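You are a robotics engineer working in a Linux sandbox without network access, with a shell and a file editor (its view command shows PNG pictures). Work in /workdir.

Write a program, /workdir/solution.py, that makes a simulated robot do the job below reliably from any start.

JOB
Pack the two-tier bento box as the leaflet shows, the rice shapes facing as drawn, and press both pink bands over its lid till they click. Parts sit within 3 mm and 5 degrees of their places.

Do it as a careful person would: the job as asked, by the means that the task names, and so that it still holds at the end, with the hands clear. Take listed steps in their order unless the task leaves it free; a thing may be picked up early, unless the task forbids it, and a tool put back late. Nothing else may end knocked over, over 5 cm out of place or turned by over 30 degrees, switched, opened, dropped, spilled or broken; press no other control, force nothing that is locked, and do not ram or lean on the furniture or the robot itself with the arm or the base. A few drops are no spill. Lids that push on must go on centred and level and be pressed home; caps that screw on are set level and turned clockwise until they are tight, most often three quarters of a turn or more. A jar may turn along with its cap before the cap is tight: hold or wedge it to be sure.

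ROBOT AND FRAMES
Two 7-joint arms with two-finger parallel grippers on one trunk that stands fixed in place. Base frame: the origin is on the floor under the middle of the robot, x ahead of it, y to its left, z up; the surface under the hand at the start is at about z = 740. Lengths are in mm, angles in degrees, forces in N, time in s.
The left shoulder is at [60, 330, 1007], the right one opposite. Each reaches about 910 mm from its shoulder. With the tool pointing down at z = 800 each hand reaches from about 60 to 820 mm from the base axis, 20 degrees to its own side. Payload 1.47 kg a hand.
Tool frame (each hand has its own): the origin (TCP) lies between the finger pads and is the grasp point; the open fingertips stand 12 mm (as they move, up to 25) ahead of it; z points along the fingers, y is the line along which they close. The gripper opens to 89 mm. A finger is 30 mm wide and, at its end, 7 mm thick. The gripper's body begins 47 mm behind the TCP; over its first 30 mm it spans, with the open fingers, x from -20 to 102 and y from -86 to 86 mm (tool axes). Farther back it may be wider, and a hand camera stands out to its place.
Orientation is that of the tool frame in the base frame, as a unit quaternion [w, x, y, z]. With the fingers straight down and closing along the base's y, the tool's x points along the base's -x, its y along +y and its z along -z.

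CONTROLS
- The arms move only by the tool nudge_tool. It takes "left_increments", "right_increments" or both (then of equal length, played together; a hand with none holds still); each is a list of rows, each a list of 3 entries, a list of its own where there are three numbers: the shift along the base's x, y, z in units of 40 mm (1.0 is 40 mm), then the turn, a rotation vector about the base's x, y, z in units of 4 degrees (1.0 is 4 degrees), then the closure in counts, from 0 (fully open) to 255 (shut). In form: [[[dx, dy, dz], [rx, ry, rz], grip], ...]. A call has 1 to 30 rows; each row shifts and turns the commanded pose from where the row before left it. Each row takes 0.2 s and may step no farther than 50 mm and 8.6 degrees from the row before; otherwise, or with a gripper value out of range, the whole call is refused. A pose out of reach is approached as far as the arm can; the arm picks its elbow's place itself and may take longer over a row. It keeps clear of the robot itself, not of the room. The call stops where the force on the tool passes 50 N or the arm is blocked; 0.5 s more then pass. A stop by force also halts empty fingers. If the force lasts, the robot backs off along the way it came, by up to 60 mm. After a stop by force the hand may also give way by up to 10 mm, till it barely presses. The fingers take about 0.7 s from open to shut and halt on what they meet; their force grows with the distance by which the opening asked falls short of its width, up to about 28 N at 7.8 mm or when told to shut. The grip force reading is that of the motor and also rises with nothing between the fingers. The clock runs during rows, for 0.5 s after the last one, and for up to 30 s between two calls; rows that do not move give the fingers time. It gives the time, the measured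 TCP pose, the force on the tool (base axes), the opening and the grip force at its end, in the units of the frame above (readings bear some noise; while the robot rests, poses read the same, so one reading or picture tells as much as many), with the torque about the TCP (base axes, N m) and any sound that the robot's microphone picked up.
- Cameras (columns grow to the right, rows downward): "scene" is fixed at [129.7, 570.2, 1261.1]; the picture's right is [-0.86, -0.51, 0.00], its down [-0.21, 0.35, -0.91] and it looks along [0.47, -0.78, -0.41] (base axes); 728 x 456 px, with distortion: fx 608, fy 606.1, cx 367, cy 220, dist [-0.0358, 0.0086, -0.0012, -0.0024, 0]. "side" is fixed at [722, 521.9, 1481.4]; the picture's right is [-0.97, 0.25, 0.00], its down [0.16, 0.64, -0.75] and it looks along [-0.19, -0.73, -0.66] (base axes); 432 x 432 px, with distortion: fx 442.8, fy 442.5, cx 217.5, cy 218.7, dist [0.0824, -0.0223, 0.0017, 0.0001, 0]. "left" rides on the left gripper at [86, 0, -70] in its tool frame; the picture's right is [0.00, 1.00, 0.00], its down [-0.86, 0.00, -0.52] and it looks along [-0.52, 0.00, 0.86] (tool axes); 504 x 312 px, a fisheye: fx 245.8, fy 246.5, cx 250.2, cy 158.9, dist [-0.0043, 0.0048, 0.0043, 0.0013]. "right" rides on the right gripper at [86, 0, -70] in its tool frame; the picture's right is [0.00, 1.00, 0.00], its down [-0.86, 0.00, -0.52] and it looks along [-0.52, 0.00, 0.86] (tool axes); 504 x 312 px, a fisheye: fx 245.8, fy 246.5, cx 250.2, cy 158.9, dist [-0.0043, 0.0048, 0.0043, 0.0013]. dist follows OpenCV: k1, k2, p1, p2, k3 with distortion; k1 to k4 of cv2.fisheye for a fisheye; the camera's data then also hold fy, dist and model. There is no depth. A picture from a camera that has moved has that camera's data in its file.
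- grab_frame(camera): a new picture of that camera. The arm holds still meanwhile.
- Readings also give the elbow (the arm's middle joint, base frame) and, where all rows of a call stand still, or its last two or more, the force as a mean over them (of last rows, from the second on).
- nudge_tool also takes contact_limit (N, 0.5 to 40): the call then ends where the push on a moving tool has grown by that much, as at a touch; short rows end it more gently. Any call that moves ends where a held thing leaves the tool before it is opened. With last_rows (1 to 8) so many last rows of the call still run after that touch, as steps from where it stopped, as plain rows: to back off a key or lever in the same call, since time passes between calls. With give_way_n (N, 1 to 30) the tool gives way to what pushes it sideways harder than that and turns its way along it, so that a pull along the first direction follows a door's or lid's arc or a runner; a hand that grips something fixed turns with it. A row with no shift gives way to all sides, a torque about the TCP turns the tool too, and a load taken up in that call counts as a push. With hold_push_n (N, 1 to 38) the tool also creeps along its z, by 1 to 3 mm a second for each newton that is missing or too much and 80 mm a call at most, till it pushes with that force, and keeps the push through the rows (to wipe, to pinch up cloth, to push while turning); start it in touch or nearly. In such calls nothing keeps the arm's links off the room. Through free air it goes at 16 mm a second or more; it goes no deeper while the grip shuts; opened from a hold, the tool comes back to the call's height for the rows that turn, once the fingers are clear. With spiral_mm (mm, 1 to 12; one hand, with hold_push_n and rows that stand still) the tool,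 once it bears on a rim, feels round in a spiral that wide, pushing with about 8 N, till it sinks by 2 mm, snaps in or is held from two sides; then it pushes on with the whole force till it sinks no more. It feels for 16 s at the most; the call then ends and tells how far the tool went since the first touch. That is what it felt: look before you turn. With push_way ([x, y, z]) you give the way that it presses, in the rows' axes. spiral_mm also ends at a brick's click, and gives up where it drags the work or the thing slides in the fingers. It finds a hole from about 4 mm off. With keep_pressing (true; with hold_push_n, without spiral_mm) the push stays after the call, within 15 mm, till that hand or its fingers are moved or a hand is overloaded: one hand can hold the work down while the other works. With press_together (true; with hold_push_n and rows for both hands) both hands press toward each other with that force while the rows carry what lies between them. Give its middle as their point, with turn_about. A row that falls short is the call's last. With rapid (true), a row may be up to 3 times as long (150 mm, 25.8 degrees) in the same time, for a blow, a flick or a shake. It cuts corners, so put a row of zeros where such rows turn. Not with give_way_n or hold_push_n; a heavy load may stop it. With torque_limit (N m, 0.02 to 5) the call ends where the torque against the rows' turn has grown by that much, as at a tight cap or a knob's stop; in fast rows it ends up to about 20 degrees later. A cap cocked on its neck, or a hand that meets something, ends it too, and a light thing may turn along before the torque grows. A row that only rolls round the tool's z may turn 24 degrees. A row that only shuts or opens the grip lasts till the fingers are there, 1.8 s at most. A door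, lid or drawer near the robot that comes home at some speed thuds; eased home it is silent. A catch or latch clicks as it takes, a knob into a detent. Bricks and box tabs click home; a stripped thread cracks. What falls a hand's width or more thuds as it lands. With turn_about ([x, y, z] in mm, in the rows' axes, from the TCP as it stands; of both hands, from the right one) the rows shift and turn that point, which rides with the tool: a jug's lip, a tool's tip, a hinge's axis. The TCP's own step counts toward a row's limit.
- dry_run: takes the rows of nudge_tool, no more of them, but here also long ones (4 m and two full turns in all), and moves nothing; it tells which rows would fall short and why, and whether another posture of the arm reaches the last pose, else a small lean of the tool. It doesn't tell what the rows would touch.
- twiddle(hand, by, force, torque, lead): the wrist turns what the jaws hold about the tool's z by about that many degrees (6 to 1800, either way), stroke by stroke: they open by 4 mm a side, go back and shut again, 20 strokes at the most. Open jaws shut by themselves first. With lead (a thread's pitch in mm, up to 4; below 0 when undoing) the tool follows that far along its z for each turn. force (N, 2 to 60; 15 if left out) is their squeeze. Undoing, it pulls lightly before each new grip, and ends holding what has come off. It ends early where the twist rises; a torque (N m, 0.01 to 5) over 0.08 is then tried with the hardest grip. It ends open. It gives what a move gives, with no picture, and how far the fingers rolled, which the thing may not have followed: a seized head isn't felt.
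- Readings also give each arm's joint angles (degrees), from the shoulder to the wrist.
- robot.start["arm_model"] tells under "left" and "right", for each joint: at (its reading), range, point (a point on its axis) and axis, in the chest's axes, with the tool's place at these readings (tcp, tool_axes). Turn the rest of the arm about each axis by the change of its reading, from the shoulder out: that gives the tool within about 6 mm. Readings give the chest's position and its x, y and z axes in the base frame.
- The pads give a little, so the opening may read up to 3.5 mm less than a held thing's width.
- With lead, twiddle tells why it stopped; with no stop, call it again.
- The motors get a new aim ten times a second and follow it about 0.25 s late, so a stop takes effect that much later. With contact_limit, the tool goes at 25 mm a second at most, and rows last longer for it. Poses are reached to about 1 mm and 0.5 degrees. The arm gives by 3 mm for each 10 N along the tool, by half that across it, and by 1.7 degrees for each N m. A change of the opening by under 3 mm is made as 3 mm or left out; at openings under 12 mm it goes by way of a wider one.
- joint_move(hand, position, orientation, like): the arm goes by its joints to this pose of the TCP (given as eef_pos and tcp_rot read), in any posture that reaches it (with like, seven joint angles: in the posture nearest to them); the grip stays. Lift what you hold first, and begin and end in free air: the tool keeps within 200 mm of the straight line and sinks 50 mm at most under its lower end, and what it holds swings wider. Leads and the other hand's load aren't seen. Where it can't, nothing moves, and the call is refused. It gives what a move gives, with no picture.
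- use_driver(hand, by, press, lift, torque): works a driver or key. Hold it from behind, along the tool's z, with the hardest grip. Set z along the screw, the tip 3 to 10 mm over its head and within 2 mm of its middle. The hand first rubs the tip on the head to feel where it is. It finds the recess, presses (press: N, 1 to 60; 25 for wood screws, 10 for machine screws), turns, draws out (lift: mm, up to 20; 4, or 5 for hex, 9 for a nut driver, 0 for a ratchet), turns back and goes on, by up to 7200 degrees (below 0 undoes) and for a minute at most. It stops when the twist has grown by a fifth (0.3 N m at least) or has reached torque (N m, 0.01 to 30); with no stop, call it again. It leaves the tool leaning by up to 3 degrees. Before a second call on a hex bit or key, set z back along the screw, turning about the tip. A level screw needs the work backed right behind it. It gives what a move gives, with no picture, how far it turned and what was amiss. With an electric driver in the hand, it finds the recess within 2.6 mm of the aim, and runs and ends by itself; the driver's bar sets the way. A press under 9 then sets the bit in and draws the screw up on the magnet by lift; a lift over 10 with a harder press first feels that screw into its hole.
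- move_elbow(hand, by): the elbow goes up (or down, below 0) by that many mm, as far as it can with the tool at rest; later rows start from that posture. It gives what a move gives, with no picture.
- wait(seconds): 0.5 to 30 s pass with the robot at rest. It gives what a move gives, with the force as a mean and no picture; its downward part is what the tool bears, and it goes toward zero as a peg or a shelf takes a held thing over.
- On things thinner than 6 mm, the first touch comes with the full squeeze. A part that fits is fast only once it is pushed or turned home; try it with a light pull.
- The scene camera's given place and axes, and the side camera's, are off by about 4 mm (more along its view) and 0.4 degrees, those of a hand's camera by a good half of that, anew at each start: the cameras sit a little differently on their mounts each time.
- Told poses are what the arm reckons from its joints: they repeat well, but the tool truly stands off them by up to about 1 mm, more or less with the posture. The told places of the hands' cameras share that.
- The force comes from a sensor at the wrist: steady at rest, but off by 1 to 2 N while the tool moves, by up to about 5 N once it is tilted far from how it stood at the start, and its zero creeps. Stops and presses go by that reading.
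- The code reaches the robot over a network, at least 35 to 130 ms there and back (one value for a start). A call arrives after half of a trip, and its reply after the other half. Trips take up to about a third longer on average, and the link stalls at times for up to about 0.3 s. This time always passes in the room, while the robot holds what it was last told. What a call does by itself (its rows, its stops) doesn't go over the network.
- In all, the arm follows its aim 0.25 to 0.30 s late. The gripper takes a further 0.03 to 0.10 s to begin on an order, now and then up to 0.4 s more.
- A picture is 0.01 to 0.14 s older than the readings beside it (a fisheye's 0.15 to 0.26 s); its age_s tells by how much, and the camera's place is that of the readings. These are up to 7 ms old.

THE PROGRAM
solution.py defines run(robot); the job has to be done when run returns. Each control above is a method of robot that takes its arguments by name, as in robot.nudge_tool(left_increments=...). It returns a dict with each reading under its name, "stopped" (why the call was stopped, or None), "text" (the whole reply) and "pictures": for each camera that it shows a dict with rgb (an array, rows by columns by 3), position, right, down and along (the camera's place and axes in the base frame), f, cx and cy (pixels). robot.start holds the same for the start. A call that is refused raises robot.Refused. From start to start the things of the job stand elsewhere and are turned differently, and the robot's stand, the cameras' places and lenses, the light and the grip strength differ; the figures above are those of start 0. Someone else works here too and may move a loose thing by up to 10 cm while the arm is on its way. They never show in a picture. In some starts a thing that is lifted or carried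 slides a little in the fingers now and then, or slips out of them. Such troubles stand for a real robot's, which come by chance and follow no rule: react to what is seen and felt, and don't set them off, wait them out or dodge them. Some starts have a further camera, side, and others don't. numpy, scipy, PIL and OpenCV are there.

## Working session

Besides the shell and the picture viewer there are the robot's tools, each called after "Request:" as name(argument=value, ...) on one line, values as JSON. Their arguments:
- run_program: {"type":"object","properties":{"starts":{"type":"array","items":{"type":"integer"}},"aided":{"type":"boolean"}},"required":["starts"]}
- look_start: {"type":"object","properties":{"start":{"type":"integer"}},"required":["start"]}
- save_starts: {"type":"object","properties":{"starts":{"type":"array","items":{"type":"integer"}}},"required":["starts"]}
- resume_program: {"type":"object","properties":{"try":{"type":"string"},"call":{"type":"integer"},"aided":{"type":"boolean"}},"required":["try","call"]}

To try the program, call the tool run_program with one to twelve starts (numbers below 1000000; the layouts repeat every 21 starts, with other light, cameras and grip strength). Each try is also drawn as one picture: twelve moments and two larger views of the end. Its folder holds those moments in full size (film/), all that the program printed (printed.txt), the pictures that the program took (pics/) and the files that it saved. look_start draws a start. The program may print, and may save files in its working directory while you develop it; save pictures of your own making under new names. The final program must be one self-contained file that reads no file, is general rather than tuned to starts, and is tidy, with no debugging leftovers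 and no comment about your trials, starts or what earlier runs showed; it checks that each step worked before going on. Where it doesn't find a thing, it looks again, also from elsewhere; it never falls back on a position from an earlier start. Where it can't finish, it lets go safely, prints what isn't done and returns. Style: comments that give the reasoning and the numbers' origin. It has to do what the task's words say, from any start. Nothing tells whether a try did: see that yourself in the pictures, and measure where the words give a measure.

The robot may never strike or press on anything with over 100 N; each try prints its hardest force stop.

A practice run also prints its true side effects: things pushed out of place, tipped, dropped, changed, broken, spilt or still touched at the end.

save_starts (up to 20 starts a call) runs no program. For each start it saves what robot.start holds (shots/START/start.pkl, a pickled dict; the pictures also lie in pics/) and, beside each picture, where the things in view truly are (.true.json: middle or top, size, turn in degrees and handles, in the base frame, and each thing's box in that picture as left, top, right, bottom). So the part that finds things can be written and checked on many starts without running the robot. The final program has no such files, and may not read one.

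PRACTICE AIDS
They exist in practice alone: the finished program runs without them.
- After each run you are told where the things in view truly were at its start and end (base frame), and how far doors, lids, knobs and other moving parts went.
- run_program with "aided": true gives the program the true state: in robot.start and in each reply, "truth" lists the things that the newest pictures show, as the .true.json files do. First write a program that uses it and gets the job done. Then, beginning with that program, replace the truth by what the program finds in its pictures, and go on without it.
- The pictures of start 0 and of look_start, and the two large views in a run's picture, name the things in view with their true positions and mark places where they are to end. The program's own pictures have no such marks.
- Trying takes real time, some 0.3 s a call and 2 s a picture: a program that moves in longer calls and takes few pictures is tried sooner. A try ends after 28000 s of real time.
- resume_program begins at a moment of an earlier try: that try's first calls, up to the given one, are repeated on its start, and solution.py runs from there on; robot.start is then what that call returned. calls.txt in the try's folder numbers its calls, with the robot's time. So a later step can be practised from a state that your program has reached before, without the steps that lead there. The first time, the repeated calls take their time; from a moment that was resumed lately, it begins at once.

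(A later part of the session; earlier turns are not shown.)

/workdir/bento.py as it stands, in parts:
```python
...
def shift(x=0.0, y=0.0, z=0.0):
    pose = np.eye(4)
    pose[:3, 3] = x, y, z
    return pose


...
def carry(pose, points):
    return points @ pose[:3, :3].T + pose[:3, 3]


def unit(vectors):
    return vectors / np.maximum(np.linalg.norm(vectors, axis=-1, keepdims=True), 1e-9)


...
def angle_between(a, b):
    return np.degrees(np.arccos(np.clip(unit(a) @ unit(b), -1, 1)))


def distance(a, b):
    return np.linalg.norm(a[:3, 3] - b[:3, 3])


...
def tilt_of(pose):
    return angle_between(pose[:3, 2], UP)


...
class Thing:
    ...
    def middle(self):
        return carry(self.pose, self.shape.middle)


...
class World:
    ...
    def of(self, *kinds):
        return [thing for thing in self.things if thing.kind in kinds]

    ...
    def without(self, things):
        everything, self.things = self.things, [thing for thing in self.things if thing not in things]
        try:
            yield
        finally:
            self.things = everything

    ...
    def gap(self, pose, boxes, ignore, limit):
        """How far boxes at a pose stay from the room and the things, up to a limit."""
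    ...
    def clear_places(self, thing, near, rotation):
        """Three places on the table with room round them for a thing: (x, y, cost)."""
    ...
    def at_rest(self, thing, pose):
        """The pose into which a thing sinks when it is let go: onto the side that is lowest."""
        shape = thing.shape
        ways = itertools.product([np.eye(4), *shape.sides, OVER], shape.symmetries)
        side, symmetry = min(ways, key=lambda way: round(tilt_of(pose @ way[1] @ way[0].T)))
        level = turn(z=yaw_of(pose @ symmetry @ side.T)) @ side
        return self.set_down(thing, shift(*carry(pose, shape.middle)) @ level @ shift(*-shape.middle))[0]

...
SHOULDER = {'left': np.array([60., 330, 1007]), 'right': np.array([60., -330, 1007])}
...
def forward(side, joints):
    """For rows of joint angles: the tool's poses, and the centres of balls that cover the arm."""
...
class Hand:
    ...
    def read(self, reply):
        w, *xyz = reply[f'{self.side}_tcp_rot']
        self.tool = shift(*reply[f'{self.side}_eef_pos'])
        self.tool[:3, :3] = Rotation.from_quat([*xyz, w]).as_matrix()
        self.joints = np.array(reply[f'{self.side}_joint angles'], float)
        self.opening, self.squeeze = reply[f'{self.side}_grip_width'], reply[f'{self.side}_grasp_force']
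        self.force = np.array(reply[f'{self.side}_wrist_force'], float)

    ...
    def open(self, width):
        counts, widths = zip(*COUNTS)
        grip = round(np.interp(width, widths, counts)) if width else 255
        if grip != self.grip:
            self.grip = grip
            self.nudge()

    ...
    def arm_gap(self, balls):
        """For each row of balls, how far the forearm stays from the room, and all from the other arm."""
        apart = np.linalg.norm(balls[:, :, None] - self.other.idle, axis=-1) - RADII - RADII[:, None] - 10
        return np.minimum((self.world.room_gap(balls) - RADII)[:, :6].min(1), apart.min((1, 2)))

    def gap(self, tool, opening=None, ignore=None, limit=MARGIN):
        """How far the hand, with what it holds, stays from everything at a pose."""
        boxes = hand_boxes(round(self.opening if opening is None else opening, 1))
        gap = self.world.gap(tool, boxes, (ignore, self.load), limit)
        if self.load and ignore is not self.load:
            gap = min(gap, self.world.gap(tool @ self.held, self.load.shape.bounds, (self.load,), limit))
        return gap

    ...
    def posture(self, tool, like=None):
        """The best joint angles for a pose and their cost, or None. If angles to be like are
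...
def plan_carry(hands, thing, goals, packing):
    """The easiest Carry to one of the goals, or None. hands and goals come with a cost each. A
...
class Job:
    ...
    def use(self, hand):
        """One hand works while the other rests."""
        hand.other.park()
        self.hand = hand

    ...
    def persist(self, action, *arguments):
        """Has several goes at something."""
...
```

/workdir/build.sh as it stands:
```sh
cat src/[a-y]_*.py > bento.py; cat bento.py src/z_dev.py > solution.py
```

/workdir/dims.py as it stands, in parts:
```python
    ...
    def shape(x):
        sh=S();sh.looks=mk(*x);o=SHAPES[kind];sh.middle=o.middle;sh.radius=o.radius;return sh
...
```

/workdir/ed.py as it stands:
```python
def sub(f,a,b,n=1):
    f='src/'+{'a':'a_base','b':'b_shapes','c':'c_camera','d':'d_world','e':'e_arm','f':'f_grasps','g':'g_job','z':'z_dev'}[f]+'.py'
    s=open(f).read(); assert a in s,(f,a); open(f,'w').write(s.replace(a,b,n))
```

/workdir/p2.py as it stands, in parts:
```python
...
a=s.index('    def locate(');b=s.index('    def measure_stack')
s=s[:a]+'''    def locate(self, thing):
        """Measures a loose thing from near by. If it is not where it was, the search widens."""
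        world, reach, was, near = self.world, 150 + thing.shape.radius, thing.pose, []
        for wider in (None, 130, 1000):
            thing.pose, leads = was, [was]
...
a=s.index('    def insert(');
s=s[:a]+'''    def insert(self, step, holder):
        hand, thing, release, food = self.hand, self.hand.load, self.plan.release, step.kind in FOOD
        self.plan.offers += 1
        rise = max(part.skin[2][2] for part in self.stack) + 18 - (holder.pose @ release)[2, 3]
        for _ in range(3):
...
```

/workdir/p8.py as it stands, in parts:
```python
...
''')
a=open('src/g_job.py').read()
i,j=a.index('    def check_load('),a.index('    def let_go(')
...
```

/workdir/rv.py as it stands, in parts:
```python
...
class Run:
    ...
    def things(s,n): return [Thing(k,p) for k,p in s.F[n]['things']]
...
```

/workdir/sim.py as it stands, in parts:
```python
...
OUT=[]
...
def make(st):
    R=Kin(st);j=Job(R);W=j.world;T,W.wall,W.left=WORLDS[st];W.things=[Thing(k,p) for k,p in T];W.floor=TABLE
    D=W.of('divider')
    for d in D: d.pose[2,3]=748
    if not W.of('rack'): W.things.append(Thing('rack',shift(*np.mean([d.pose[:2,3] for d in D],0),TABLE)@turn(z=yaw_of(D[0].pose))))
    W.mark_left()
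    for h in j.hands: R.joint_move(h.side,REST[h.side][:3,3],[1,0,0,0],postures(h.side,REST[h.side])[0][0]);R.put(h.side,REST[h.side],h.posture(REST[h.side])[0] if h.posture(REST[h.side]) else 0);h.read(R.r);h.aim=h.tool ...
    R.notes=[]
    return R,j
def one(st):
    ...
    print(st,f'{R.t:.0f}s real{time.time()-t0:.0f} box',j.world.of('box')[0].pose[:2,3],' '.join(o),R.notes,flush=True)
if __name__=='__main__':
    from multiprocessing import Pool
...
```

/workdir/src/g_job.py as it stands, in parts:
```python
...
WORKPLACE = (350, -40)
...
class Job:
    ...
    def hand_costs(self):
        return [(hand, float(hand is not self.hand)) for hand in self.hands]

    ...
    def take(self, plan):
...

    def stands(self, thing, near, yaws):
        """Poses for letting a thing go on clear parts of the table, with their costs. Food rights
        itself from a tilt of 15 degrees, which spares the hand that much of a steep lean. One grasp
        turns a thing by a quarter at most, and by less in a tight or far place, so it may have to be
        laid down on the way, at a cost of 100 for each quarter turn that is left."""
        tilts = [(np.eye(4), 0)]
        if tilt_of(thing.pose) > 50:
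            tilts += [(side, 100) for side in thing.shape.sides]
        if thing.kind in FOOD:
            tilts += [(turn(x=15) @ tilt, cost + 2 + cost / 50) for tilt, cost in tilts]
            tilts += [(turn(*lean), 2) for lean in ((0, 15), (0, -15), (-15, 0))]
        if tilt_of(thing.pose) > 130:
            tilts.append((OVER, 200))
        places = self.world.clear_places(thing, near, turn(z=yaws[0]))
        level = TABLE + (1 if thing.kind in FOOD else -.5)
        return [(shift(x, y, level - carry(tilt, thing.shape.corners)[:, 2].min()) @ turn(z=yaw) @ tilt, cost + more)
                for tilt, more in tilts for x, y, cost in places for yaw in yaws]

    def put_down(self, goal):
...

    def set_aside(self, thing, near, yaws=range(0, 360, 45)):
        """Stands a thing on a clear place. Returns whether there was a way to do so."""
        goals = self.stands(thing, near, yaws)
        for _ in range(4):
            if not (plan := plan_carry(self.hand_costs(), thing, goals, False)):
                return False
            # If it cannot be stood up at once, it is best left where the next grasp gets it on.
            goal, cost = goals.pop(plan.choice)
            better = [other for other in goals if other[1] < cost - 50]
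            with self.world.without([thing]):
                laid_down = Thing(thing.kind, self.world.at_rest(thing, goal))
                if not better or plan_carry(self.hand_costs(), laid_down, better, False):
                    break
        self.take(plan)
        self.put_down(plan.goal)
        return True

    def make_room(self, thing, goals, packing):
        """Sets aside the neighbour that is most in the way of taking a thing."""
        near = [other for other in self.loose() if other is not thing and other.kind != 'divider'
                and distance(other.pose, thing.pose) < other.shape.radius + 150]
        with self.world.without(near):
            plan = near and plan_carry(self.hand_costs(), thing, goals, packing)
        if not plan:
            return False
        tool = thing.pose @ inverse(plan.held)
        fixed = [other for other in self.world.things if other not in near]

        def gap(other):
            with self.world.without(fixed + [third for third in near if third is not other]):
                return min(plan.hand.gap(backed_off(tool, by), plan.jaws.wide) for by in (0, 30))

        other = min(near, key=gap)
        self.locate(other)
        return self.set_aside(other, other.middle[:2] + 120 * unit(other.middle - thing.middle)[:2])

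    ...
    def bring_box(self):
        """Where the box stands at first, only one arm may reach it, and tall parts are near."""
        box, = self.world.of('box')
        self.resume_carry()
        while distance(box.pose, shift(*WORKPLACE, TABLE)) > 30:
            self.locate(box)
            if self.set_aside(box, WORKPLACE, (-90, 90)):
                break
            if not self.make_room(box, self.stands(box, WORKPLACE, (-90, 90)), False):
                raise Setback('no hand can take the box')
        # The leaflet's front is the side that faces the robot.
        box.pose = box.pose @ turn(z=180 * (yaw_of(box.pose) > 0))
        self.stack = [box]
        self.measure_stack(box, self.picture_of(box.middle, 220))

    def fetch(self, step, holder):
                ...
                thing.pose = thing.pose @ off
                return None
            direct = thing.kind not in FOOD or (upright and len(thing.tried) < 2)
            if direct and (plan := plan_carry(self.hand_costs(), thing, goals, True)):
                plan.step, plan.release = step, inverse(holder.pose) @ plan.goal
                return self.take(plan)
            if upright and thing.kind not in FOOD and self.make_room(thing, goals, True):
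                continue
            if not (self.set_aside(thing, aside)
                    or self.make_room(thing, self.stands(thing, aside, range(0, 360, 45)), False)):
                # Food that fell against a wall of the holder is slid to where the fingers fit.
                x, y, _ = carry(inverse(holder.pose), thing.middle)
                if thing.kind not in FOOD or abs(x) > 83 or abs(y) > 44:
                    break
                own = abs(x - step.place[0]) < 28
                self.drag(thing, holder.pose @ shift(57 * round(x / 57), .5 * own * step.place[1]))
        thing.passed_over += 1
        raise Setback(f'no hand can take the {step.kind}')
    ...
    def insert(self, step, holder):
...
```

```bash
cd /workdir; cat > t19.py <<'E'
from sim import *
np.set_printoptions(precision=1)
o=Hand.travel
def tr(h,goal,then=None):
    try: return o(h,goal,then)
    except Setback:
        f=h.posture(then) if then is not None else None
        p=h.posture(goal,f and f[0])
        print('wall',h.world.wall,'goal',goal[:3,3],goal[:3,2],goal[:3,0],'gap',h.gap(goal),'post',p and p[0],p and h.arm_gap(forward(h.side,p[0])[1]),'from',h.joints)
        aloft=np.array([450, SHOULDER[h.side][1] * .4, 1020])
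        for w in (0, 0, 60), -90 * goal[:3, 2], (-30, 30, 150), (0, 90, 70), aloft - goal[:3, 3]:
            v=shift(*w)@goal;q=h.posture(v,p[0])
            print('  ',np.array(w),round(h.gap(v),1),q and q[0],q and [round(h.gap(t)) for t in forward(h.side,np.linspace(p[0],q[0],8))[0]],q and h.arm_gap(forward(h.side,np.linspace(p[0],q[0],8))[1]).min().round())
        sys.exit()
Hand.travel=tr
one(int(sys.argv[1]))
E
for s in 0 11 14; do OMP_NUM_THREADS=1 python t19.py $s; done
```

```text
wall -600.0 goal [ 384.6 -499.1  826.9] [-0.2 -0.8 -0.5] [-0.1 -0.5  0.8] gap 14.0 post [ 79.4  45.6 -76.7 146.5 -15.5  40.9 118.5] [15.] from [ 15.2   6.6  -4.5 150.7 -62.9  57.  153. ]
   [ 0  0 60] -10.0 [ 90.   33.6 -90.8 145.5 -28.7  51.4 121.5] [14, 14, 11, 3, -10, -10, -10, -10] 15.0
   [19.6 72.9 49. ] -12.4 [ 77.8  17.2 -66.7 137.1 -37.8  68.6 138. ] [14, 14, 14, 14, 9, -10, -10, -12] 15.0
   [-30  30 150] -22.5 [ 29.7 -16.1 -18.8 142.4 -52.7  90.7 136.5] [14, 4, 14, 14, 14, -10, -14, -23] 14.0
   [ 0 90 70] -11.8 [ 80.6   5.1 -64.7 138.3 -43.2  79.2 144. ] [14, 14, 14, 14, 3, -10, -15, -12] 15.0
   [ 65.4 367.1 193.1] 14.0 [ 45.1  30.5  -1.8  76.7 -30.1 121.4 144. ] [14, 14, 0, -12, -1, 14, 14, 14] 15.0
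wall -548.0 goal [ 385.2 -453.9  830.4] [-0.  -0.5 -0.8] [ 0.  -0.8  0.5] gap 8.58470967078631 post [-80.8 -42.4  84.7 157.7  18.9  29.5  75. ] [7.8] from [ 41.6  52.8 -51.  101.    8.3  83.9 135. ]
   [ 0  0 60] -22.7 [-65.1 -37.9  62.6 155.7   0.6  39.5  82.5] [9, 5, -10, -10, -10, -13, -18, -23] 8.0
   [ 0.  49.  75.5] -11.3 [-52.5 -36.7  57.5 153.1  -3.6  48.2  91.5] [9, 4, -10, -10, -13, -14, -10, -11] 8.0
   [-30  30 150] -11.2 [-42.2 -45.8  40.4 151.6  -5.5  60.4  82.5] [9, -10, -10, -13, -13, -19, -18, -11] 8.0
   [ 0 90 70] -14.1 [-47.3 -34.4  59.3 151.3  -4.7  51.9  99. ] [9, 6, -10, -10, -10, -13, -11, -14] 8.0
   [ 64.8 321.9 189.6] 14.0 [ -9.5  13.6  56.4  99.4 -32.8  99.  141. ] [9, 11, 14, 14, 14, 14, 14, 14] 8.0
wall -598.0 goal [ 536.3 -408.5  837. ] [-0.1 -0.2 -1. ] [-0.4 -0.9  0.3] gap 9.40289692997618 post [ 64.6  56.1 -80.5 116.2  45.9  64.4  78. ] [18.3] from [  3.7  24.5  -0.4 104.6 -26.1  70.5 -43.5]
   [ 0  0 60] -3.6 [ 67.1  52.  -87.1 113.3  39.7  70.3  79.5] [9, 8, 6, 4, 2, -2, -3, -4] 18.0
   [ 9.8 21.1 86.9] -1.8 [ 68.2  48.8 -87.4 109.3  35.5  73.5  84. ] [9, 11, 12, 1, -2, -10, -1, -2] 18.0
   [-30  30 150] 7.8 [ 80.9  41.7 -99.2 112.4  26.7  78.1  87. ] [9, 10, -9, -13, -13, -10, 6, 8] 18.0
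   [ 0 90 70] -3.3 [ 76.7  49.  -86.5 111.5  36.1  73.3  91.5] [9, 14, 14, 6, -10, -10, -10, -3] 18.0
   [-86.3 276.5 183. ] 14.0 [ 81.6   3.7 -51.6 104.1  -5.8  85.8 145.5] [9, 14, 14, 3, 14, 14, 14, 14] 18.0
```

```bash
cd /workdir; python - <<'E'
from ed import sub
sub('e','''            ways = (0, 0, 60), -90 * tool[:3, 2], (-30, 30, 150), (0, 90, 70), aloft - tool[:3, 3]
''','''            ways = ((0, 0, 60), -90 * tool[:3, 2], (-30, 30, 150), (0, 70, 5), (0, 150, 20), (0, 90, 70),
                    aloft - tool[:3, 3])
''')
sub('e','# Ways out: up, back, off the wall, and','# Ways out: up, back, from under the sill, and')
E
sh build.sh; OMP_NUM_THREADS=1 timeout 570 python sim.py 0 11 14 15 2>&1 | sed "s/the right arm has no free way/NFW/g" | cut -c1-300
```

```text
11 887s real66 box [320. -48.] *BOXR0/0 *HEARR24/24 *TOMAR57/42 *ROLLR33/33 *FISHR37/42 *POTR33/33 ["jump45:['take'][-88. -31.  89. 159.  -4.  22.  94.][ 71.  13. -77. 155. -49.  27. 129.]", "jump38:['let_go'][  16.   -9.   -7.  163. -136.    9.  -36.][   8.  -21.   -5.  169. -105.    4.  -74.]"]
0 948s real76 box [340. -40.] *BOXR0/0 *HEARR57/44 ROOM *BANDR0/0 ROOM *BANDR0/0 *MEATR57/57 *TOMAR33/33 *ROLLR24/24 *FISHR57/57 *POTR33/33 []
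14 1091s real130 box [340. -38.] *BOXR0/0 [NFW:['fetch', 'take']] *TRIAR24/24 *HEARR42/45 *CUPR28/0 ROOM *FISHR45/45 ROOM *ROLLR24/24 ROOM *ROLLR24/24 *MEATR57/57 *TOMAR57/57 *FISHR15/15 *POTR24/24 []
```

```bash
cd /workdir; cat > t20.py <<'E'
from sim import *
import signal
def h(*a): print(OUT,[f.name for f in traceback.extract_stack()]);sys.exit()
signal.signal(signal.SIGALRM,h);signal.alarm(150)
one(int(sys.argv[1]))
E
OMP_NUM_THREADS=1 python t20.py 15 | cut -c1-900 &  OMP_NUM_THREADS=1 python t19.py 14; wait
```

```text
wall -598.0 goal [ 536.3 -408.5  837. ] [-0.1 -0.2 -1. ] [-0.4 -0.9  0.3] gap 9.40289692997618 post [ 64.6  56.1 -80.5 116.2  45.9  64.4  78. ] [18.3] from [  3.7  24.5  -0.4 104.6 -26.1  70.5 -43.5]
   [ 0  0 60] -3.6 [ 67.1  52.  -87.1 113.3  39.7  70.3  79.5] [9, 8, 6, 4, 2, -2, -3, -4] 18.0
   [ 9.8 21.1 86.9] -1.8 [ 68.2  48.8 -87.4 109.3  35.5  73.5  84. ] [9, 11, 12, 1, -2, -10, -1, -2] 18.0
   [-30  30 150] 7.8 [ 80.9  41.7 -99.2 112.4  26.7  78.1  87. ] [9, 10, -9, -13, -13, -10, 6, 8] 18.0
   [ 0 90 70] -3.3 [ 76.7  49.  -86.5 111.5  36.1  73.3  91.5] [9, 14, 14, 6, -10, -10, -10, -3] 18.0
   [-86.3 276.5 183. ] 14.0 [ 81.6   3.7 -51.6 104.1  -5.8  85.8 145.5] [9, 14, 14, 3, 14, 14, 14, 14] 18.0
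['*BOXR0/0', 'divi', 'divi', '*HEARR7/30', '*HEARR33/33', '*HEARR33/33', '*HEARR33/33', '*HEARR33/33', "[no hand can take the heart:['persist', 'pack']]", '*HEARR40/44', 'hear', 'tria', '*HEARR33/33', '*HEARR33/33', '*HEARR33/33', '*HEARR33/33', '*HEARR33/33', "[no hand can take the heart:['persist', 'pack']]", '*HEARR33/33'] ['<module>', 'one', 'persist', 'pack', 'fetch', 'set_aside', 'plan_carry', 'tilt_of', 'angle_between', 'unit', 'norm', 'h']
```

```bash
cd /workdir; cat > t21.py <<'E'
from sim import *
import matplotlib;matplotlib.use('Agg');import matplotlib.pyplot as P
E
python -c "import matplotlib" 2>&1 | tail -1; cat > t21.py <<'E'
from sim import *
def plot(j,extra=()):
    im=np.full((760,950,3),255,np.uint8);f=lambda p:(int(300-p[1]),int(1000-p[0]))
    for t in j.world.things[1:]+[j.world.sill]:
        for s in t.shape.solids:
            cv2.polylines(im,[cv2.convexHull(np.array([f(p) for p in carry(t.pose,s)]))],True,(0,0,0))
        cv2.putText(im,t.kind[:4],f(t.middle),0,.5,(255,0,0))
    for y in j.world.wall,j.world.left: cv2.line(im,f((240,y)),f((1000,y)),(0,0,255))
    for p in extra: cv2.circle(im,f(p),8,(0,0,255),2)
    return im
if __name__=='__main__':
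    R,j=make(15);j.persist(j.bring_box);box=j.stack[0];t=j.world.of('heart')[0]
    pl=j.world.clear_places(t,box.middle[:2]+(60,-200),np.eye(4));print(pl)
    cv2.imwrite('v/a.png',cv2.resize(plot(j,pl),None,fx=.7,fy=.7,interpolation=cv2.INTER_AREA))
E
OMP_NUM_THREADS=1 python t21.py
```

```text
ModuleNotFoundError: No module named 'matplotlib'
[(np.float64(380.0), np.float64(-368.0), np.float64(1.520690632574555)), (np.float64(660.0), np.float64(-208.0), np.float64(3.783186487605389)), (np.float64(440.0), np.float64(-408.0), np.float64(3.862764259113006))]
```

View /workdir/v/a.png

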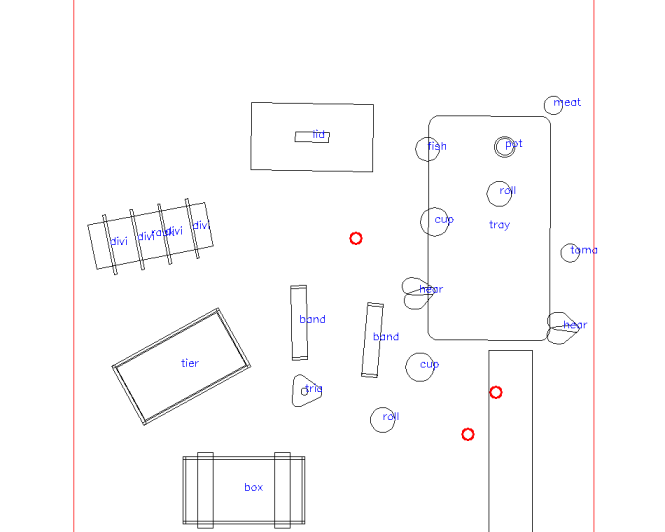

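```bash
cd /workdir; sed -i 's/W.floor=TABLE$/W.floor=TABLE;W.sill.pose=shift(y=W.wall)/' sim.py rv.py; cat > p19.py <<'E'
from ed import sub
s=open('src/g_job.py').read()
a=s.index("    def set_aside(");b=s.index("    def make_room(")
s=s[:a]+'''    def set_aside(self, thing, goals, packed=()):
        """Carries a thing to one of its stands, if possible to one from which the next grasp gets it
        on: nearer to upright, or to one of the packed poses. Returns whether there was a way."""
        plans = []
        while goals and len(plans) < 6 and (plan := plan_carry(self.hand_costs(), thing, goals, False)):
            goal, cost = goals[plan.choice]
            there, lies = Thing(thing.kind, self.world.at_rest(thing, goal)), tilt_of(goal) > 50
            onward = [other for other in goals if other[1] < cost - 50] if lies else packed
            with self.world.without([thing]):
                if not onward or plan_carry(self.hand_costs(), there, onward, not lies):
                    plans.insert(0, plan)
                    break
            # What lies has to point another way; what stands needs another place.
            plans.append(plan)
            goals = [other for other in goals
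                     if (angle_between(other[0][:3, 2], goal[:3, 2]) if lies else distance(other[0], goal)) > 30]
        if plans:
            self.take(plans[0])
            self.put_down(plans[0].goal)
        return bool(plans)

'''+s[b:]
open('src/g_job.py','w').write(s)
sub('g',"def stands(self, thing, near, yaws):","def stands(self, thing, near, yaws=range(0, 360, 45)):")
sub('g',"return self.set_aside(other, other.middle[:2] + 120 * unit(other.middle - thing.middle)[:2])",
 "return self.set_aside(other, self.stands(other, (other.middle + 120 * unit(other.middle - thing.middle))[:2]))")
sub('g','''            if self.set_aside(box, WORKPLACE, (-90, 90)):
                break
            if not self.make_room(box, self.stands(box, WORKPLACE, (-90, 90)), False):''','''            stands = self.stands(box, WORKPLACE, (-90, 90))
            if self.set_aside(box, stands):
                break
            if not self.make_room(box, stands, False):''')
sub('g','''            if not (self.set_aside(thing, aside)
                    or self.make_room(thing, self.stands(thing, aside, range(0, 360, 45)), False)):''','''            stands = self.stands(thing, aside)
            if not (self.set_aside(thing, stands, goals) or self.make_room(thing, stands, False)):''')
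E
python p19.py; sh build.sh; OMP_NUM_THREADS=1 timeout 570 python sim.py 0 11 14 15 2 9 2>&1 | sed "s/the right arm has no free way/NFW/g" | cut -c1-300
```

```text
11 859s real32 box [320. -48.] *BOXR0/0 *TOMAR24/24 *ROLLR15/15 *ROLLR24/24 *FISHR14/33 *POTR24/24 []
0 846s real35 box [340. -40.] *BOXR0/0 ROOM *BANDR0/0 ROOM *BANDR0/0 *MEATR15/15 *FISHR45/45 *POTR24/24 []
14 829s real28 box [340. -38.] *BOXR0/0 *HEARR12/15 *CUPR13/15 *MEATR24/24 *TOMAR33/33 *POTR15/15 []
15 866s real41 box [300. -48.] *BOXR0/0 *HEARR7/15 *HEARR25/30 *MEATR33/33 *TOMAR15/15 *FISHR15/15 *POTR15/15 []
2 818s real50 box [340. -40.] *BOXR0/0 *TRIAR24/24 *MEATR33/33 *FISHR22/0 *POTR29/42 []
9 888s real51 box [300.  22.] *BOXR0/0 *HEARR15/15 *TOMAR15/15 *ROLLR15/15 *POTR33/33 *POTR49/33 []
```

Request:
run_program(starts=[40,41,42,43,44,45,46,47], aided=true)

```text
start 40: the program ran to its end; ended at 1120 s after 820 calls; force stops 0; side effects: none; picture: runs/040_start40/film.png
truly, at the start (base frame, mm): bento box middle [670.0, -125.0, 763.0], turned -90.0 degrees; upper bento tier middle [768.0, 92.0, 766.0], turned -84.0 degrees; bento lid middle [800.0, -125.0, 760.0], turned -92.0 degrees; green divider middle [624.0, 165.0, 764.0], turned -83.0 degrees; green divider middle [629.0, 126.0, 764.0], turned -83.0 degrees; green divider middle [634.0, 86.0, 764.0], turned -83.0 degrees; green divider middle [639.0, 46.0, 764.0], turned -83.0 degrees; heart onigiri middle [422.0, -16.0, 753.0], turned 63.0 degrees; heart onigiri middle [504.0, -215.0, 753.0], turned 113.0 degrees; triangle onigiri middle [563.0, -21.0, 753.0], turned -92.0 degrees; orange food cup middle [408.0, -178.0, 750.0], turned 111.0 degrees; omelette roll middle [684.0, -287.0,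 762.0], turned -122.0 degrees; orange food cup middle [469.0, -293.0, 750.0], turned 66.0 degrees; omelette roll middle [676.0, -463.0, 753.0], turned 102.0 degrees; cherry tomato middle [383.0, -364.0, 752.0], turned 52.0 degrees; meatball middle [857.0, -427.0, 752.0], turned -50.0 degrees
truly, at the end (base frame, mm): bento box middle [300.0, 105.0, 762.0], turned -91.0 degrees; upper bento tier middle [300.0, 105.0, 804.0], turned 89.0 degrees; bento lid middle [300.0, 105.0, 843.0], turned -91.0 degrees; green divider middle [300.0, 133.0, 760.0], turned -91.0 degrees; green divider middle [299.0, 77.0, 760.0], turned -91.0 degrees; green divider middle [300.0, 134.0, 805.0], turned -91.0 degrees; green divider middle [300.0, 77.0, 805.0], turned -91.0 degrees; heart onigiri middle [300.0, 161.0, 757.0], turned -90.0 degrees; heart onigiri middle [299.0, 48.0, 757.0], turned -91.0 degrees; triangle onigiri middle [299.0, 101.0, 757.0], turned 149.0 degrees; orange food cup middle [323.0, 161.0, 799.0], turned -26.0 degrees; omelette roll middle [323.0, 105.0, 802.0], turned -139.0 degrees; orange food cup middle [280.0, 161.0, 799.0], turned -72.0 degrees; omelette roll middle [278.0, 105.0, 802.0], turned 116.0 degrees; cherry tomato middle [279.0, 162.0, 805.0], turned -9.0 degrees; meatball middle [323.0, 161.0, 805.0], turned 84.0 degrees
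end 1120s calls 820 pics 130 real 976

start 41: the program ran to its end; ended at 1141 s after 883 calls; force stops 0; side effects: none; picture: runs/040_start41/film.png
truly, at the start (base frame, mm): bento box middle [670.0, -125.0, 763.0], turned -90.0 degrees; upper bento tier middle [748.0, 120.0, 766.0], turned -83.0 degrees; bento lid middle [791.0, -131.0, 760.0], turned -88.0 degrees; green divider middle [600.0, 187.0, 764.0], turned -96.0 degrees; green divider middle [596.0, 148.0, 764.0], turned -96.0 degrees; green divider middle [592.0, 108.0, 764.0], turned -96.0 degrees; green divider middle [587.0, 68.0, 764.0], turned -96.0 degrees; heart onigiri middle [531.0, -37.0, 753.0], turned 162.0 degrees; heart onigiri middle [623.0, -458.0, 757.0], turned -60.0 degrees; triangle onigiri middle [527.0, -211.0, 753.0], turned -177.0 degrees; orange food cup middle [446.0, -390.0, 750.0], turned 101.0 degrees; omelette roll middle [757.0, -419.0, 762.0], turned 109.0 degrees; orange food cup middle [823.0, -406.0, 759.0], turned 98.0 degrees; omelette roll middle [581.0, -296.0, 762.0], turned 121.0 degrees; cherry tomato middle [760.0, -307.0, 761.0], turned -20.0 degrees; meatball middle [462.0, -222.0, 752.0], turned 30.0 degrees
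truly, at the end (base frame, mm): bento box middle [340.0, -36.0, 762.0], turned -91.0 degrees; upper bento tier middle [341.0, -36.0, 804.0], turned -91.0 degrees; bento lid middle [341.0, -36.0, 843.0], turned 89.0 degrees; green divider middle [341.0, -65.0, 805.0], turned -91.0 degrees; green divider middle [341.0, -8.0, 805.0], turned -91.0 degrees; green divider middle [340.0, -65.0, 761.0], turned -91.0 degrees; green divider middle [340.0, -8.0, 761.0], turned -91.0 degrees; heart onigiri middle [340.0, 21.0, 757.0], turned -91.0 degrees; triangle onigiri middle [339.0, -33.0, 757.0], turned 30.0 degrees; orange food cup middle [364.0, 20.0, 799.0], turned -5.0 degrees; omelette roll middle [319.0, -37.0, 802.0], turned 123.0 degrees; orange food cup middle [320.0, 21.0, 799.0], turned -38.0 degrees; cherry tomato middle [320.0, 21.0, 805.0], turned 100.0 degrees; meatball middle [363.0, 20.0, 805.0], turned 104.0 degrees; fish cake middle [320.0, -94.0, 799.0], turned 41.0 degrees; sauce pot middle [361.0, -94.0, 803.0], turned 171.0 degrees
end 1141s calls 883 pics 136 real 1004

start 42: the program ran to its end; ended at 1340 s after 979 calls; force stops 0; side effects: none; picture: runs/040_start42/film.png
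truly, at the start (base frame, mm): bento box middle [670.0, -225.0, 763.0], turned -90.0 degrees; upper bento tier middle [762.0, 22.0, 766.0], turned 99.0 degrees; bento lid middle [794.0, -211.0, 760.0], turned -90.0 degrees; green divider middle [504.0, 0.0, 764.0], turned -82.0 degrees; green divider middle [509.0, -40.0, 764.0], turned -82.0 degrees; green divider middle [515.0, -79.0, 764.0], turned -82.0 degrees; green divider middle [520.0, -119.0, 764.0], turned -82.0 degrees; heart onigiri middle [647.0, -405.0, 762.0], turned 13.0 degrees; heart onigiri middle [379.0, -506.0, 753.0], turned -76.0 degrees; triangle onigiri middle [527.0, -315.0, 753.0], turned -70.0 degrees; orange food cup middle [371.0, -342.0, 750.0], turned 97.0 degrees; omelette roll middle [649.0, -483.0, 762.0], turned -76.0 degrees; orange food cup middle [752.0, -361.0, 759.0], turned -114.0 degrees; omelette roll middle [536.0, -462.0, 762.0], turned -120.0 degrees; cherry tomato middle [447.0, -453.0, 752.0], turned -81.0 degrees; meatball middle [743.0, -566.0, 752.0], turned -60.0 degrees
truly, at the end (base frame, mm): bento box middle [338.0, -34.0, 762.0], turned -92.0 degrees; upper bento tier middle [338.0, -33.0, 804.0], turned 87.0 degrees; bento lid middle [338.0, -33.0, 843.0], turned 88.0 degrees; green divider middle [340.0, -5.0, 760.0], turned -92.0 degrees; green divider middle [337.0, -62.0, 760.0], turned -92.0 degrees; green divider middle [340.0, -4.0, 805.0], turned -93.0 degrees; green divider middle [337.0, -62.0, 805.0], turned 88.0 degrees; heart onigiri middle [340.0, 23.0, 757.0], turned -91.0 degrees; heart onigiri middle [337.0, -91.0, 757.0], turned -92.0 degrees; triangle onigiri middle [343.0, -34.0, 757.0], turned -92.0 degrees; orange food cup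 middle [363.0, 22.0, 799.0], turned 5.0 degrees; omelette roll middle [317.0, -32.0, 802.0], turned -62.0 degrees; orange food cup middle [319.0, 23.0, 799.0], turned 110.0 degrees; omelette roll middle [361.0, -34.0, 802.0], turned -34.0 degrees; cherry tomato middle [319.0, 25.0, 805.0], turned -52.0 degrees; meatball middle [360.0, 22.0, 805.0], turned -32.0 degrees
end 1340s calls 978 pics 153 real 1201

start 43: the program ran to its end; ended at 1207 s after 858 calls; force stops 0; side effects: none; picture: runs/040_start43/film.png
truly, at the start (base frame, mm): bento box middle [672.0, -107.0, 763.0], turned -90.0 degrees; upper bento tier middle [717.0, 97.0, 766.0], turned 75.0 degrees; bento lid middle [800.0, -125.0, 760.0], turned -92.0 degrees; green divider middle [564.0, 146.0, 764.0], turned -116.0 degrees; green divider middle [547.0, 110.0, 764.0], turned -116.0 degrees; green divider middle [529.0, 74.0, 764.0], turned -116.0 degrees; green divider middle [512.0, 38.0, 764.0], turned -116.0 degrees; heart onigiri middle [590.0, -464.0, 753.0], turned 21.0 degrees; heart onigiri middle [510.0, -378.0, 762.0], turned 105.0 degrees; triangle onigiri middle [444.0, -243.0, 753.0], turned 119.0 degrees; orange food cup middle [422.0, -427.0, 750.0], turned -60.0 degrees; omelette roll middle [842.0, -436.0, 758.0], turned 139.0 degrees; orange food cup middle [419.0, -340.0, 750.0], turned 128.0 degrees; omelette roll middle [616.0, -391.0, 762.0], turned 129.0 degrees; cherry tomato middle [658.0, -246.0, 752.0], turned 40.0 degrees; meatball middle [758.0, -228.0, 752.0], turned 136.0 degrees
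truly, at the end (base frame, mm): bento box middle [321.0, -36.0, 762.0], turned 89.0 degrees; upper bento tier middle [321.0, -36.0, 804.0], turned 89.0 degrees; bento lid middle [320.0, -36.0, 843.0], turned 89.0 degrees; green divider middle [320.0, -64.0, 805.0], turned -91.0 degrees; green divider middle [321.0, -7.0, 805.0], turned -91.0 degrees; green divider middle [321.0, -64.0, 760.0], turned -91.0 degrees; green divider middle [321.0, -8.0, 760.0], turned -91.0 degrees; heart onigiri middle [319.0, -93.0, 757.0], turned -91.0 degrees; heart onigiri middle [321.0, 21.0, 757.0], turned -91.0 degrees; triangle onigiri middle [325.0, -35.0, 757.0], turned -91.0 degrees; orange food cup middle [299.0, 21.0, 799.0], turned -150.0 degrees; omelette roll middle [299.0, -35.0, 802.0], turned -102.0 degrees; orange food cup middle [343.0, 20.0, 799.0], turned 23.0 degrees; omelette roll middle [341.0, -36.0, 802.0], turned 145.0 degrees; cherry tomato middle [300.0, 22.0, 805.0], turned 53.0 degrees; meatball middle [344.0, 20.0, 805.0], turned -136.0 degrees
end 1207s calls 858 pics 132 real 1085

start 44: the program ran to its end; ended at 1393 s after 1020 calls; force stops 0; side effects: none; picture: runs/040_start44/film.png
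truly, at the start (base frame, mm): bento box middle [669.0, -218.0, 763.0], turned -88.0 degrees; upper bento tier middle [766.0, 22.0, 766.0], turned 104.0 degrees; bento lid middle [800.0, -225.0, 760.0], turned -92.0 degrees; green divider middle [621.0, 39.0, 764.0], turned -84.0 degrees; green divider middle [625.0, -1.0, 764.0], turned -84.0 degrees; green divider middle [629.0, -41.0, 764.0], turned -84.0 degrees; green divider middle [633.0, -80.0, 764.0], turned -84.0 degrees; heart onigiri middle [538.0, -438.0, 762.0], turned 136.0 degrees; heart onigiri middle [574.0, -527.0, 762.0], turned 35.0 degrees; triangle onigiri middle [826.0, -516.0, 762.0], turned 81.0 degrees; orange food cup middle [547.0, -114.0, 750.0], turned -12.0 degrees; omelette roll middle [610.0, -421.0, 762.0], turned -57.0 degrees; orange food cup middle [654.0, -524.0, 759.0], turned -17.0 degrees; omelette roll middle [691.0, -422.0, 762.0], turned -5.0 degrees; cherry tomato middle [405.0, -381.0, 752.0], turned 85.0 degrees; meatball middle [837.0, -342.0, 753.0], turned -27.0 degrees
truly, at the end (base frame, mm): bento box middle [343.0, -35.0, 762.0], turned -90.0 degrees; upper bento tier middle [344.0, -36.0, 804.0], turned 90.0 degrees; bento lid middle [344.0, -35.0, 843.0], turned 90.0 degrees; green divider middle [344.0, -7.0, 805.0], turned -90.0 degrees; green divider middle [342.0, -7.0, 760.0], turned 90.0 degrees; green divider middle [343.0, -64.0, 760.0], turned 90.0 degrees; green divider middle [344.0, -64.0, 805.0], turned 90.0 degrees; heart onigiri middle [341.0, 21.0, 757.0], turned -88.0 degrees; heart onigiri middle [343.0, -92.0, 757.0], turned -90.0 degrees; triangle onigiri middle [341.0, -32.0, 757.0], turned 31.0 degrees; orange food cup middle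 [364.0, 21.0, 799.0], turned -159.0 degrees; omelette roll middle [365.0, -35.0, 802.0], turned -41.0 degrees; orange food cup middle [321.0, 20.0, 799.0], turned -122.0 degrees; omelette roll middle [322.0, -36.0, 802.0], turned 25.0 degrees; cherry tomato middle [321.0, 21.0, 805.0], turned 55.0 degrees; meatball middle [366.0, 20.0, 806.0], turned 81.0 degrees
end 1393s calls 1020 pics 163 real 1189

start 45: the program ran to its end; ended at 1155 s after 879 calls; force stops 0; side effects: none; picture: runs/040_start45/film.png
truly, at the start (base frame, mm): bento box middle [676.0, -136.0, 763.0], turned -87.0 degrees; upper bento tier middle [781.0, 110.0, 766.0], turned 76.0 degrees; bento lid middle [801.0, -113.0, 760.0], turned -91.0 degrees; green divider middle [638.0, 138.0, 764.0], turned -93.0 degrees; green divider middle [636.0, 98.0, 764.0], turned -93.0 degrees; green divider middle [634.0, 58.0, 764.0], turned -93.0 degrees; green divider middle [631.0, 18.0, 764.0], turned -93.0 degrees; heart onigiri middle [540.0, 45.0, 753.0], turned 98.0 degrees; heart onigiri middle [541.0, -456.0, 757.0], turned 68.0 degrees; triangle onigiri middle [726.0, -407.0, 762.0], turned -73.0 degrees; orange food cup middle [821.0, -276.0, 759.0], turned 4.0 degrees; omelette roll middle [904.0, -427.0, 753.0], turned -92.0 degrees; orange food cup middle [456.0, -238.0, 750.0], turned -133.0 degrees; omelette roll middle [639.0, -435.0, 762.0], turned 21.0 degrees; cherry tomato middle [458.0, -423.0, 752.0], turned -133.0 degrees; meatball middle [389.0, -328.0, 752.0], turned 121.0 degrees
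truly, at the end (base frame, mm): bento box middle [342.0, -31.0, 762.0], turned -91.0 degrees; upper bento tier middle [342.0, -31.0, 804.0], turned 88.0 degrees; bento lid middle [342.0, -31.0, 843.0], turned -92.0 degrees; green divider middle [341.0, -60.0, 805.0], turned -92.0 degrees; green divider middle [343.0, -3.0, 805.0], turned -92.0 degrees; green divider middle [341.0, -59.0, 760.0], turned -91.0 degrees; green divider middle [342.0, -3.0, 760.0], turned -91.0 degrees; heart onigiri middle [343.0, 26.0, 757.0], turned -91.0 degrees; heart onigiri middle [340.0, -89.0, 757.0], turned -92.0 degrees; triangle onigiri middle [340.0, -28.0, 757.0], turned 29.0 degrees; orange food cup middle [322.0, 25.0, 799.0], turned -147.0 degrees; omelette roll middle [321.0, -31.0, 802.0], turned 9.0 degrees; orange food cup middle [365.0, 24.0, 799.0], turned 0.0 degrees; omelette roll middle [364.0, -32.0, 802.0], turned 109.0 degrees; cherry tomato middle [322.0, 25.0, 805.0], turned -60.0 degrees; meatball middle [365.0, 23.0, 805.0], turned 149.0 degrees
end 1155s calls 879 pics 135 real 1004

start 46: the program ran to its end; ended at 1238 s after 923 calls; force stops 0; side effects: none; picture: runs/040_start46/film.png
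truly, at the start (base frame, mm): bento box middle [670.0, -125.0, 763.0], turned -90.0 degrees; upper bento tier middle [733.0, 114.0, 766.0], turned -91.0 degrees; bento lid middle [792.0, -111.0, 760.0], turned -91.0 degrees; green divider middle [565.0, 169.0, 764.0], turned -67.0 degrees; green divider middle [581.0, 133.0, 764.0], turned -67.0 degrees; green divider middle [597.0, 96.0, 764.0], turned -67.0 degrees; green divider middle [613.0, 59.0, 764.0], turned -67.0 degrees; heart onigiri middle [801.0, -251.0, 760.0], turned 27.0 degrees; heart onigiri middle [551.0, -350.0, 762.0], turned -94.0 degrees; triangle onigiri middle [813.0, -343.0, 762.0], turned 8.0 degrees; orange food cup middle [556.0, -217.0, 750.0], turned 173.0 degrees; omelette roll middle [433.0, -355.0, 753.0], turned -23.0 degrees; orange food cup middle [711.0, -289.0, 759.0], turned -90.0 degrees; omelette roll middle [697.0, -411.0, 762.0], turned -19.0 degrees; cherry tomato middle [624.0, -358.0, 761.0], turned -173.0 degrees; meatball middle [422.0, -205.0, 752.0], turned 44.0 degrees
truly, at the end (base frame, mm): bento box middle [338.0, -35.0, 762.0], turned -90.0 degrees; upper bento tier middle [338.0, -35.0, 804.0], turned -90.0 degrees; bento lid middle [338.0, -36.0, 843.0], turned 90.0 degrees; green divider middle [338.0, -64.0, 805.0], turned -90.0 degrees; green divider middle [338.0, -6.0, 805.0], turned -90.0 degrees; green divider middle [338.0, -7.0, 761.0], turned -90.0 degrees; green divider middle [337.0, -64.0, 760.0], turned -90.0 degrees; heart onigiri middle [337.0, -92.0, 757.0], turned -89.0 degrees; heart onigiri middle [337.0, 21.0, 757.0], turned -90.0 degrees; triangle onigiri middle [342.0, -36.0, 757.0], turned -89.0 degrees; orange food cup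 middle [359.0, 22.0, 799.0], turned -83.0 degrees; omelette roll middle [359.0, -35.0, 802.0], turned 143.0 degrees; orange food cup middle [317.0, 22.0, 799.0], turned 118.0 degrees; omelette roll middle [316.0, -35.0, 802.0], turned 131.0 degrees; cherry tomato middle [318.0, 23.0, 805.0], turned -163.0 degrees; meatball middle [358.0, 22.0, 805.0], turned 45.0 degrees
end 1238s calls 923 pics 145 real 1058

start 47: the program ran to its end; ended at 1177 s after 884 calls; force stops 0; side effects: none; picture: runs/040_start47/film.png
truly, at the start (base frame, mm): bento box middle [675.0, -132.0, 763.0], turned -90.0 degrees; upper bento tier middle [717.0, 110.0, 766.0], turned -86.0 degrees; bento lid middle [804.0, -152.0, 760.0], turned -91.0 degrees; green divider middle [544.0, 124.0, 764.0], turned -83.0 degrees; green divider middle [549.0, 84.0, 764.0], turned -83.0 degrees; green divider middle [553.0, 44.0, 764.0], turned -83.0 degrees; green divider middle [558.0, 4.0, 764.0], turned -83.0 degrees; heart onigiri middle [756.0, -293.0, 762.0], turned 137.0 degrees; heart onigiri middle [852.0, -403.0, 758.0], turned 10.0 degrees; triangle onigiri middle [546.0, -319.0, 762.0], turned -131.0 degrees; orange food cup middle [412.0, -428.0, 750.0], turned -124.0 degrees; omelette roll middle [557.0, -436.0, 762.0], turned -178.0 degrees; orange food cup middle [716.0, -434.0, 759.0], turned -144.0 degrees; omelette roll middle [631.0, -448.0, 759.0], turned -172.0 degrees; cherry tomato middle [793.0, -409.0, 761.0], turned -48.0 degrees; meatball middle [368.0, -280.0, 752.0], turned -90.0 degrees
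truly, at the end (base frame, mm): bento box middle [320.0, -55.0, 762.0], turned -90.0 degrees; upper bento tier middle [321.0, -55.0, 804.0], turned -90.0 degrees; bento lid middle [320.0, -55.0, 843.0], turned 89.0 degrees; green divider middle [321.0, -84.0, 805.0], turned -90.0 degrees; green divider middle [321.0, -26.0, 805.0], turned -90.0 degrees; green divider middle [320.0, -84.0, 761.0], turned -90.0 degrees; green divider middle [320.0, -27.0, 760.0], turned -90.0 degrees; heart onigiri middle [320.0, 2.0, 757.0], turned -90.0 degrees; heart onigiri middle [319.0, -111.0, 757.0], turned -90.0 degrees; triangle onigiri middle [324.0, -54.0, 757.0], turned -90.0 degrees; orange food cup middle [343.0, 1.0, 799.0], turned 161.0 degrees; omelette roll middle [342.0, -55.0, 802.0], turned 151.0 degrees; orange food cup middle [299.0, 1.0, 799.0], turned 97.0 degrees; omelette roll middle [299.0, -56.0, 802.0], turned -6.0 degrees; cherry tomato middle [300.0, 2.0, 805.0], turned -108.0 degrees; meatball middle [341.0, 1.0, 805.0], turned -16.0 degrees
end 1177s calls 884 pics 136 real 1049
```

```bash
cd /workdir; cat sm.py; python sm.py 040 500; cat runs/040_start4*/printed.txt | grep -v "^end" | head; ls runs/040_start40
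```

```text
# sm.py RUN : per start the setbacks and the true end state
import sys,glob,re,pickle,numpy as np,itertools
sys.path.insert(0,'.')
from bento import turn,wrap
for d in sorted(glob.glob(f'runs/{sys.argv[1]}_start*'),key=lambda d:int(d.split('start')[1])):
    L=open(d+'/log.txt').read().split('\n');ev=[];last={};step=None
    for l in L:
        if m:=re.search(r'== (.*)',l): step=m[1]
        if m:=re.search(r'^(\d+)s.*(SETBACK|DRAG|FEEL|REVERSED|FORCED|DRILL|Traceback|WATCHDOG) ?(.*)',l):
            t=re.sub(r' m\d\.\d\d e.*|\|.*|the |\(stopped.*','',m[3]).strip();ev.append((m[1],('' if m[2]=='SETBACK' else m[2]+' ')+t))
        if 'Traceback' in l: ev.append(('','CRASH'))
        if m:=re.search(r'RESULT ([a-z ]+) (\[[^\]]*\]|None)',l): last[step]=(m[1],m[2])
    out=[f"{g[0][0]}:{k}"+(f"x{len(g)}" if len(g)>1 else '') for k,g in((k,list(g)) for k,g in itertools.groupby(ev,key=lambda e:e[1]))]
    F=pickle.load(open(d+'/frames.pkl','rb'));T=F[-1]['truth'] or [];bad=[];worst=(0,'')
    B={t['name']:t for t in T}
    if 'bento box' in B:
        yaw=wrap(B['bento box']['yaw']+90,180)-90
        for t in T:
            n=t['name'];c=np.array(t['centre'])-('triangle' in n)*4.1*turn(z=t['yaw'])[:3,1]
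            h=B.get('upper bento tier') if c[2]>790 and 'tier' not in n else B['bento box']
            x,y,_=turn(z=-yaw)[:3,:3]@(c-h['centre'])
            P=[(28.3,0),(-28.3,0)] if 'divider' in n else [(57,0),(-57,0)] if 'heart' in n else [(-57,21.5),(-57,-21.5)] if 'cup' in n else [(0,21.5),(0,-21.5)] if 'roll' in n else [(-57,21.5)] if 'meat' in n else [(-57,-21.5)] if 'tomato' in n else [(57,-21)] if 'fish' in n else [(0,0)]
            e=min(np.hypot(x-a,y-b) for a,b in P);rep=360 if 'heart' in n else 120 if 'tri' in n else 180 if 'div' in n or 'bento' in n else 0
            dy=abs(wrap(t['yaw']-yaw,rep)) if rep else 0;tl=0 if 'meat' in n or 'tomato' in n else t['tilt']
            worst=max(worst,(round(e,1),n.split()[-1]))
            if e>2.6 or dy>4 or tl>4: bad.append(f"{n.split()[-1] if 'oni' not in n else n[:5]} {e:.1f} y{dy:.0f} t{tl}")
    print(f"## {d.split('start')[1]} {[l for l in L if l[:1].isdigit()][-1].split()[0]} worst {worst[0]} {worst[1]} BAD {bad} own:",*[f"{k[:4]}{v.split()[0][1:] if v!='None' else v}" for k,v in last.values() if k in('pot','fish cake','band')]);print('  ','; '.join(out)[:int(sys.argv[2]) if sys.argv[2:] else 600])
## 40 1114s worst 1.5 roll BAD [] own: fish1.5 pot0.2 band1.6 band1.6
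   280:left hand did not get there; 666:right hand did not get there
## 41 1139s worst 1.5 roll BAD [] own: fish1. pot0.4 band0.3 band2.2
   463:FEEL divider True
## 42 1337s worst 1.9 meatball BAD [] own: fish1. pot0.9 band2.1 band2.3
   215:heart has moved; 266:joint_move was refused: it found no way there; nothing moved; 266:right arm has no free way; 614:FEEL divider True
## 43 1201s worst 1.5 roll BAD [] own: fish1.4 pot0.8 band1.2 band1.4
   
## 44 1390s worst 2.2 onigiri BAD [] own: fish1.7 pot0.5 band2.4 band2.8
   292:right hand did not get there; 564:FEEL divider True; 762:DRAG meatballx3
## 45 1152s worst 2.7 meatball BAD ['meatball 2.7 y0 t0'] own: fish1.5 pot1.6 band1.9 band2.1
   846:right hand did not get there
## 46 1232s worst 1.8 tomato BAD [] own: fish1.8 pot1.5 band1.6 band1.3
   695:tomato has slipped out; 841:jaws missed fish cake; 1042:DRAG tomato
## 47 1172s worst 1.8 meatball BAD [] own: fish0.4 pot0.8 band0.9 band1.3
   
calls.txt
film
film.png
frames.pkl
log.txt
pics
printed.txt
solution.py
```

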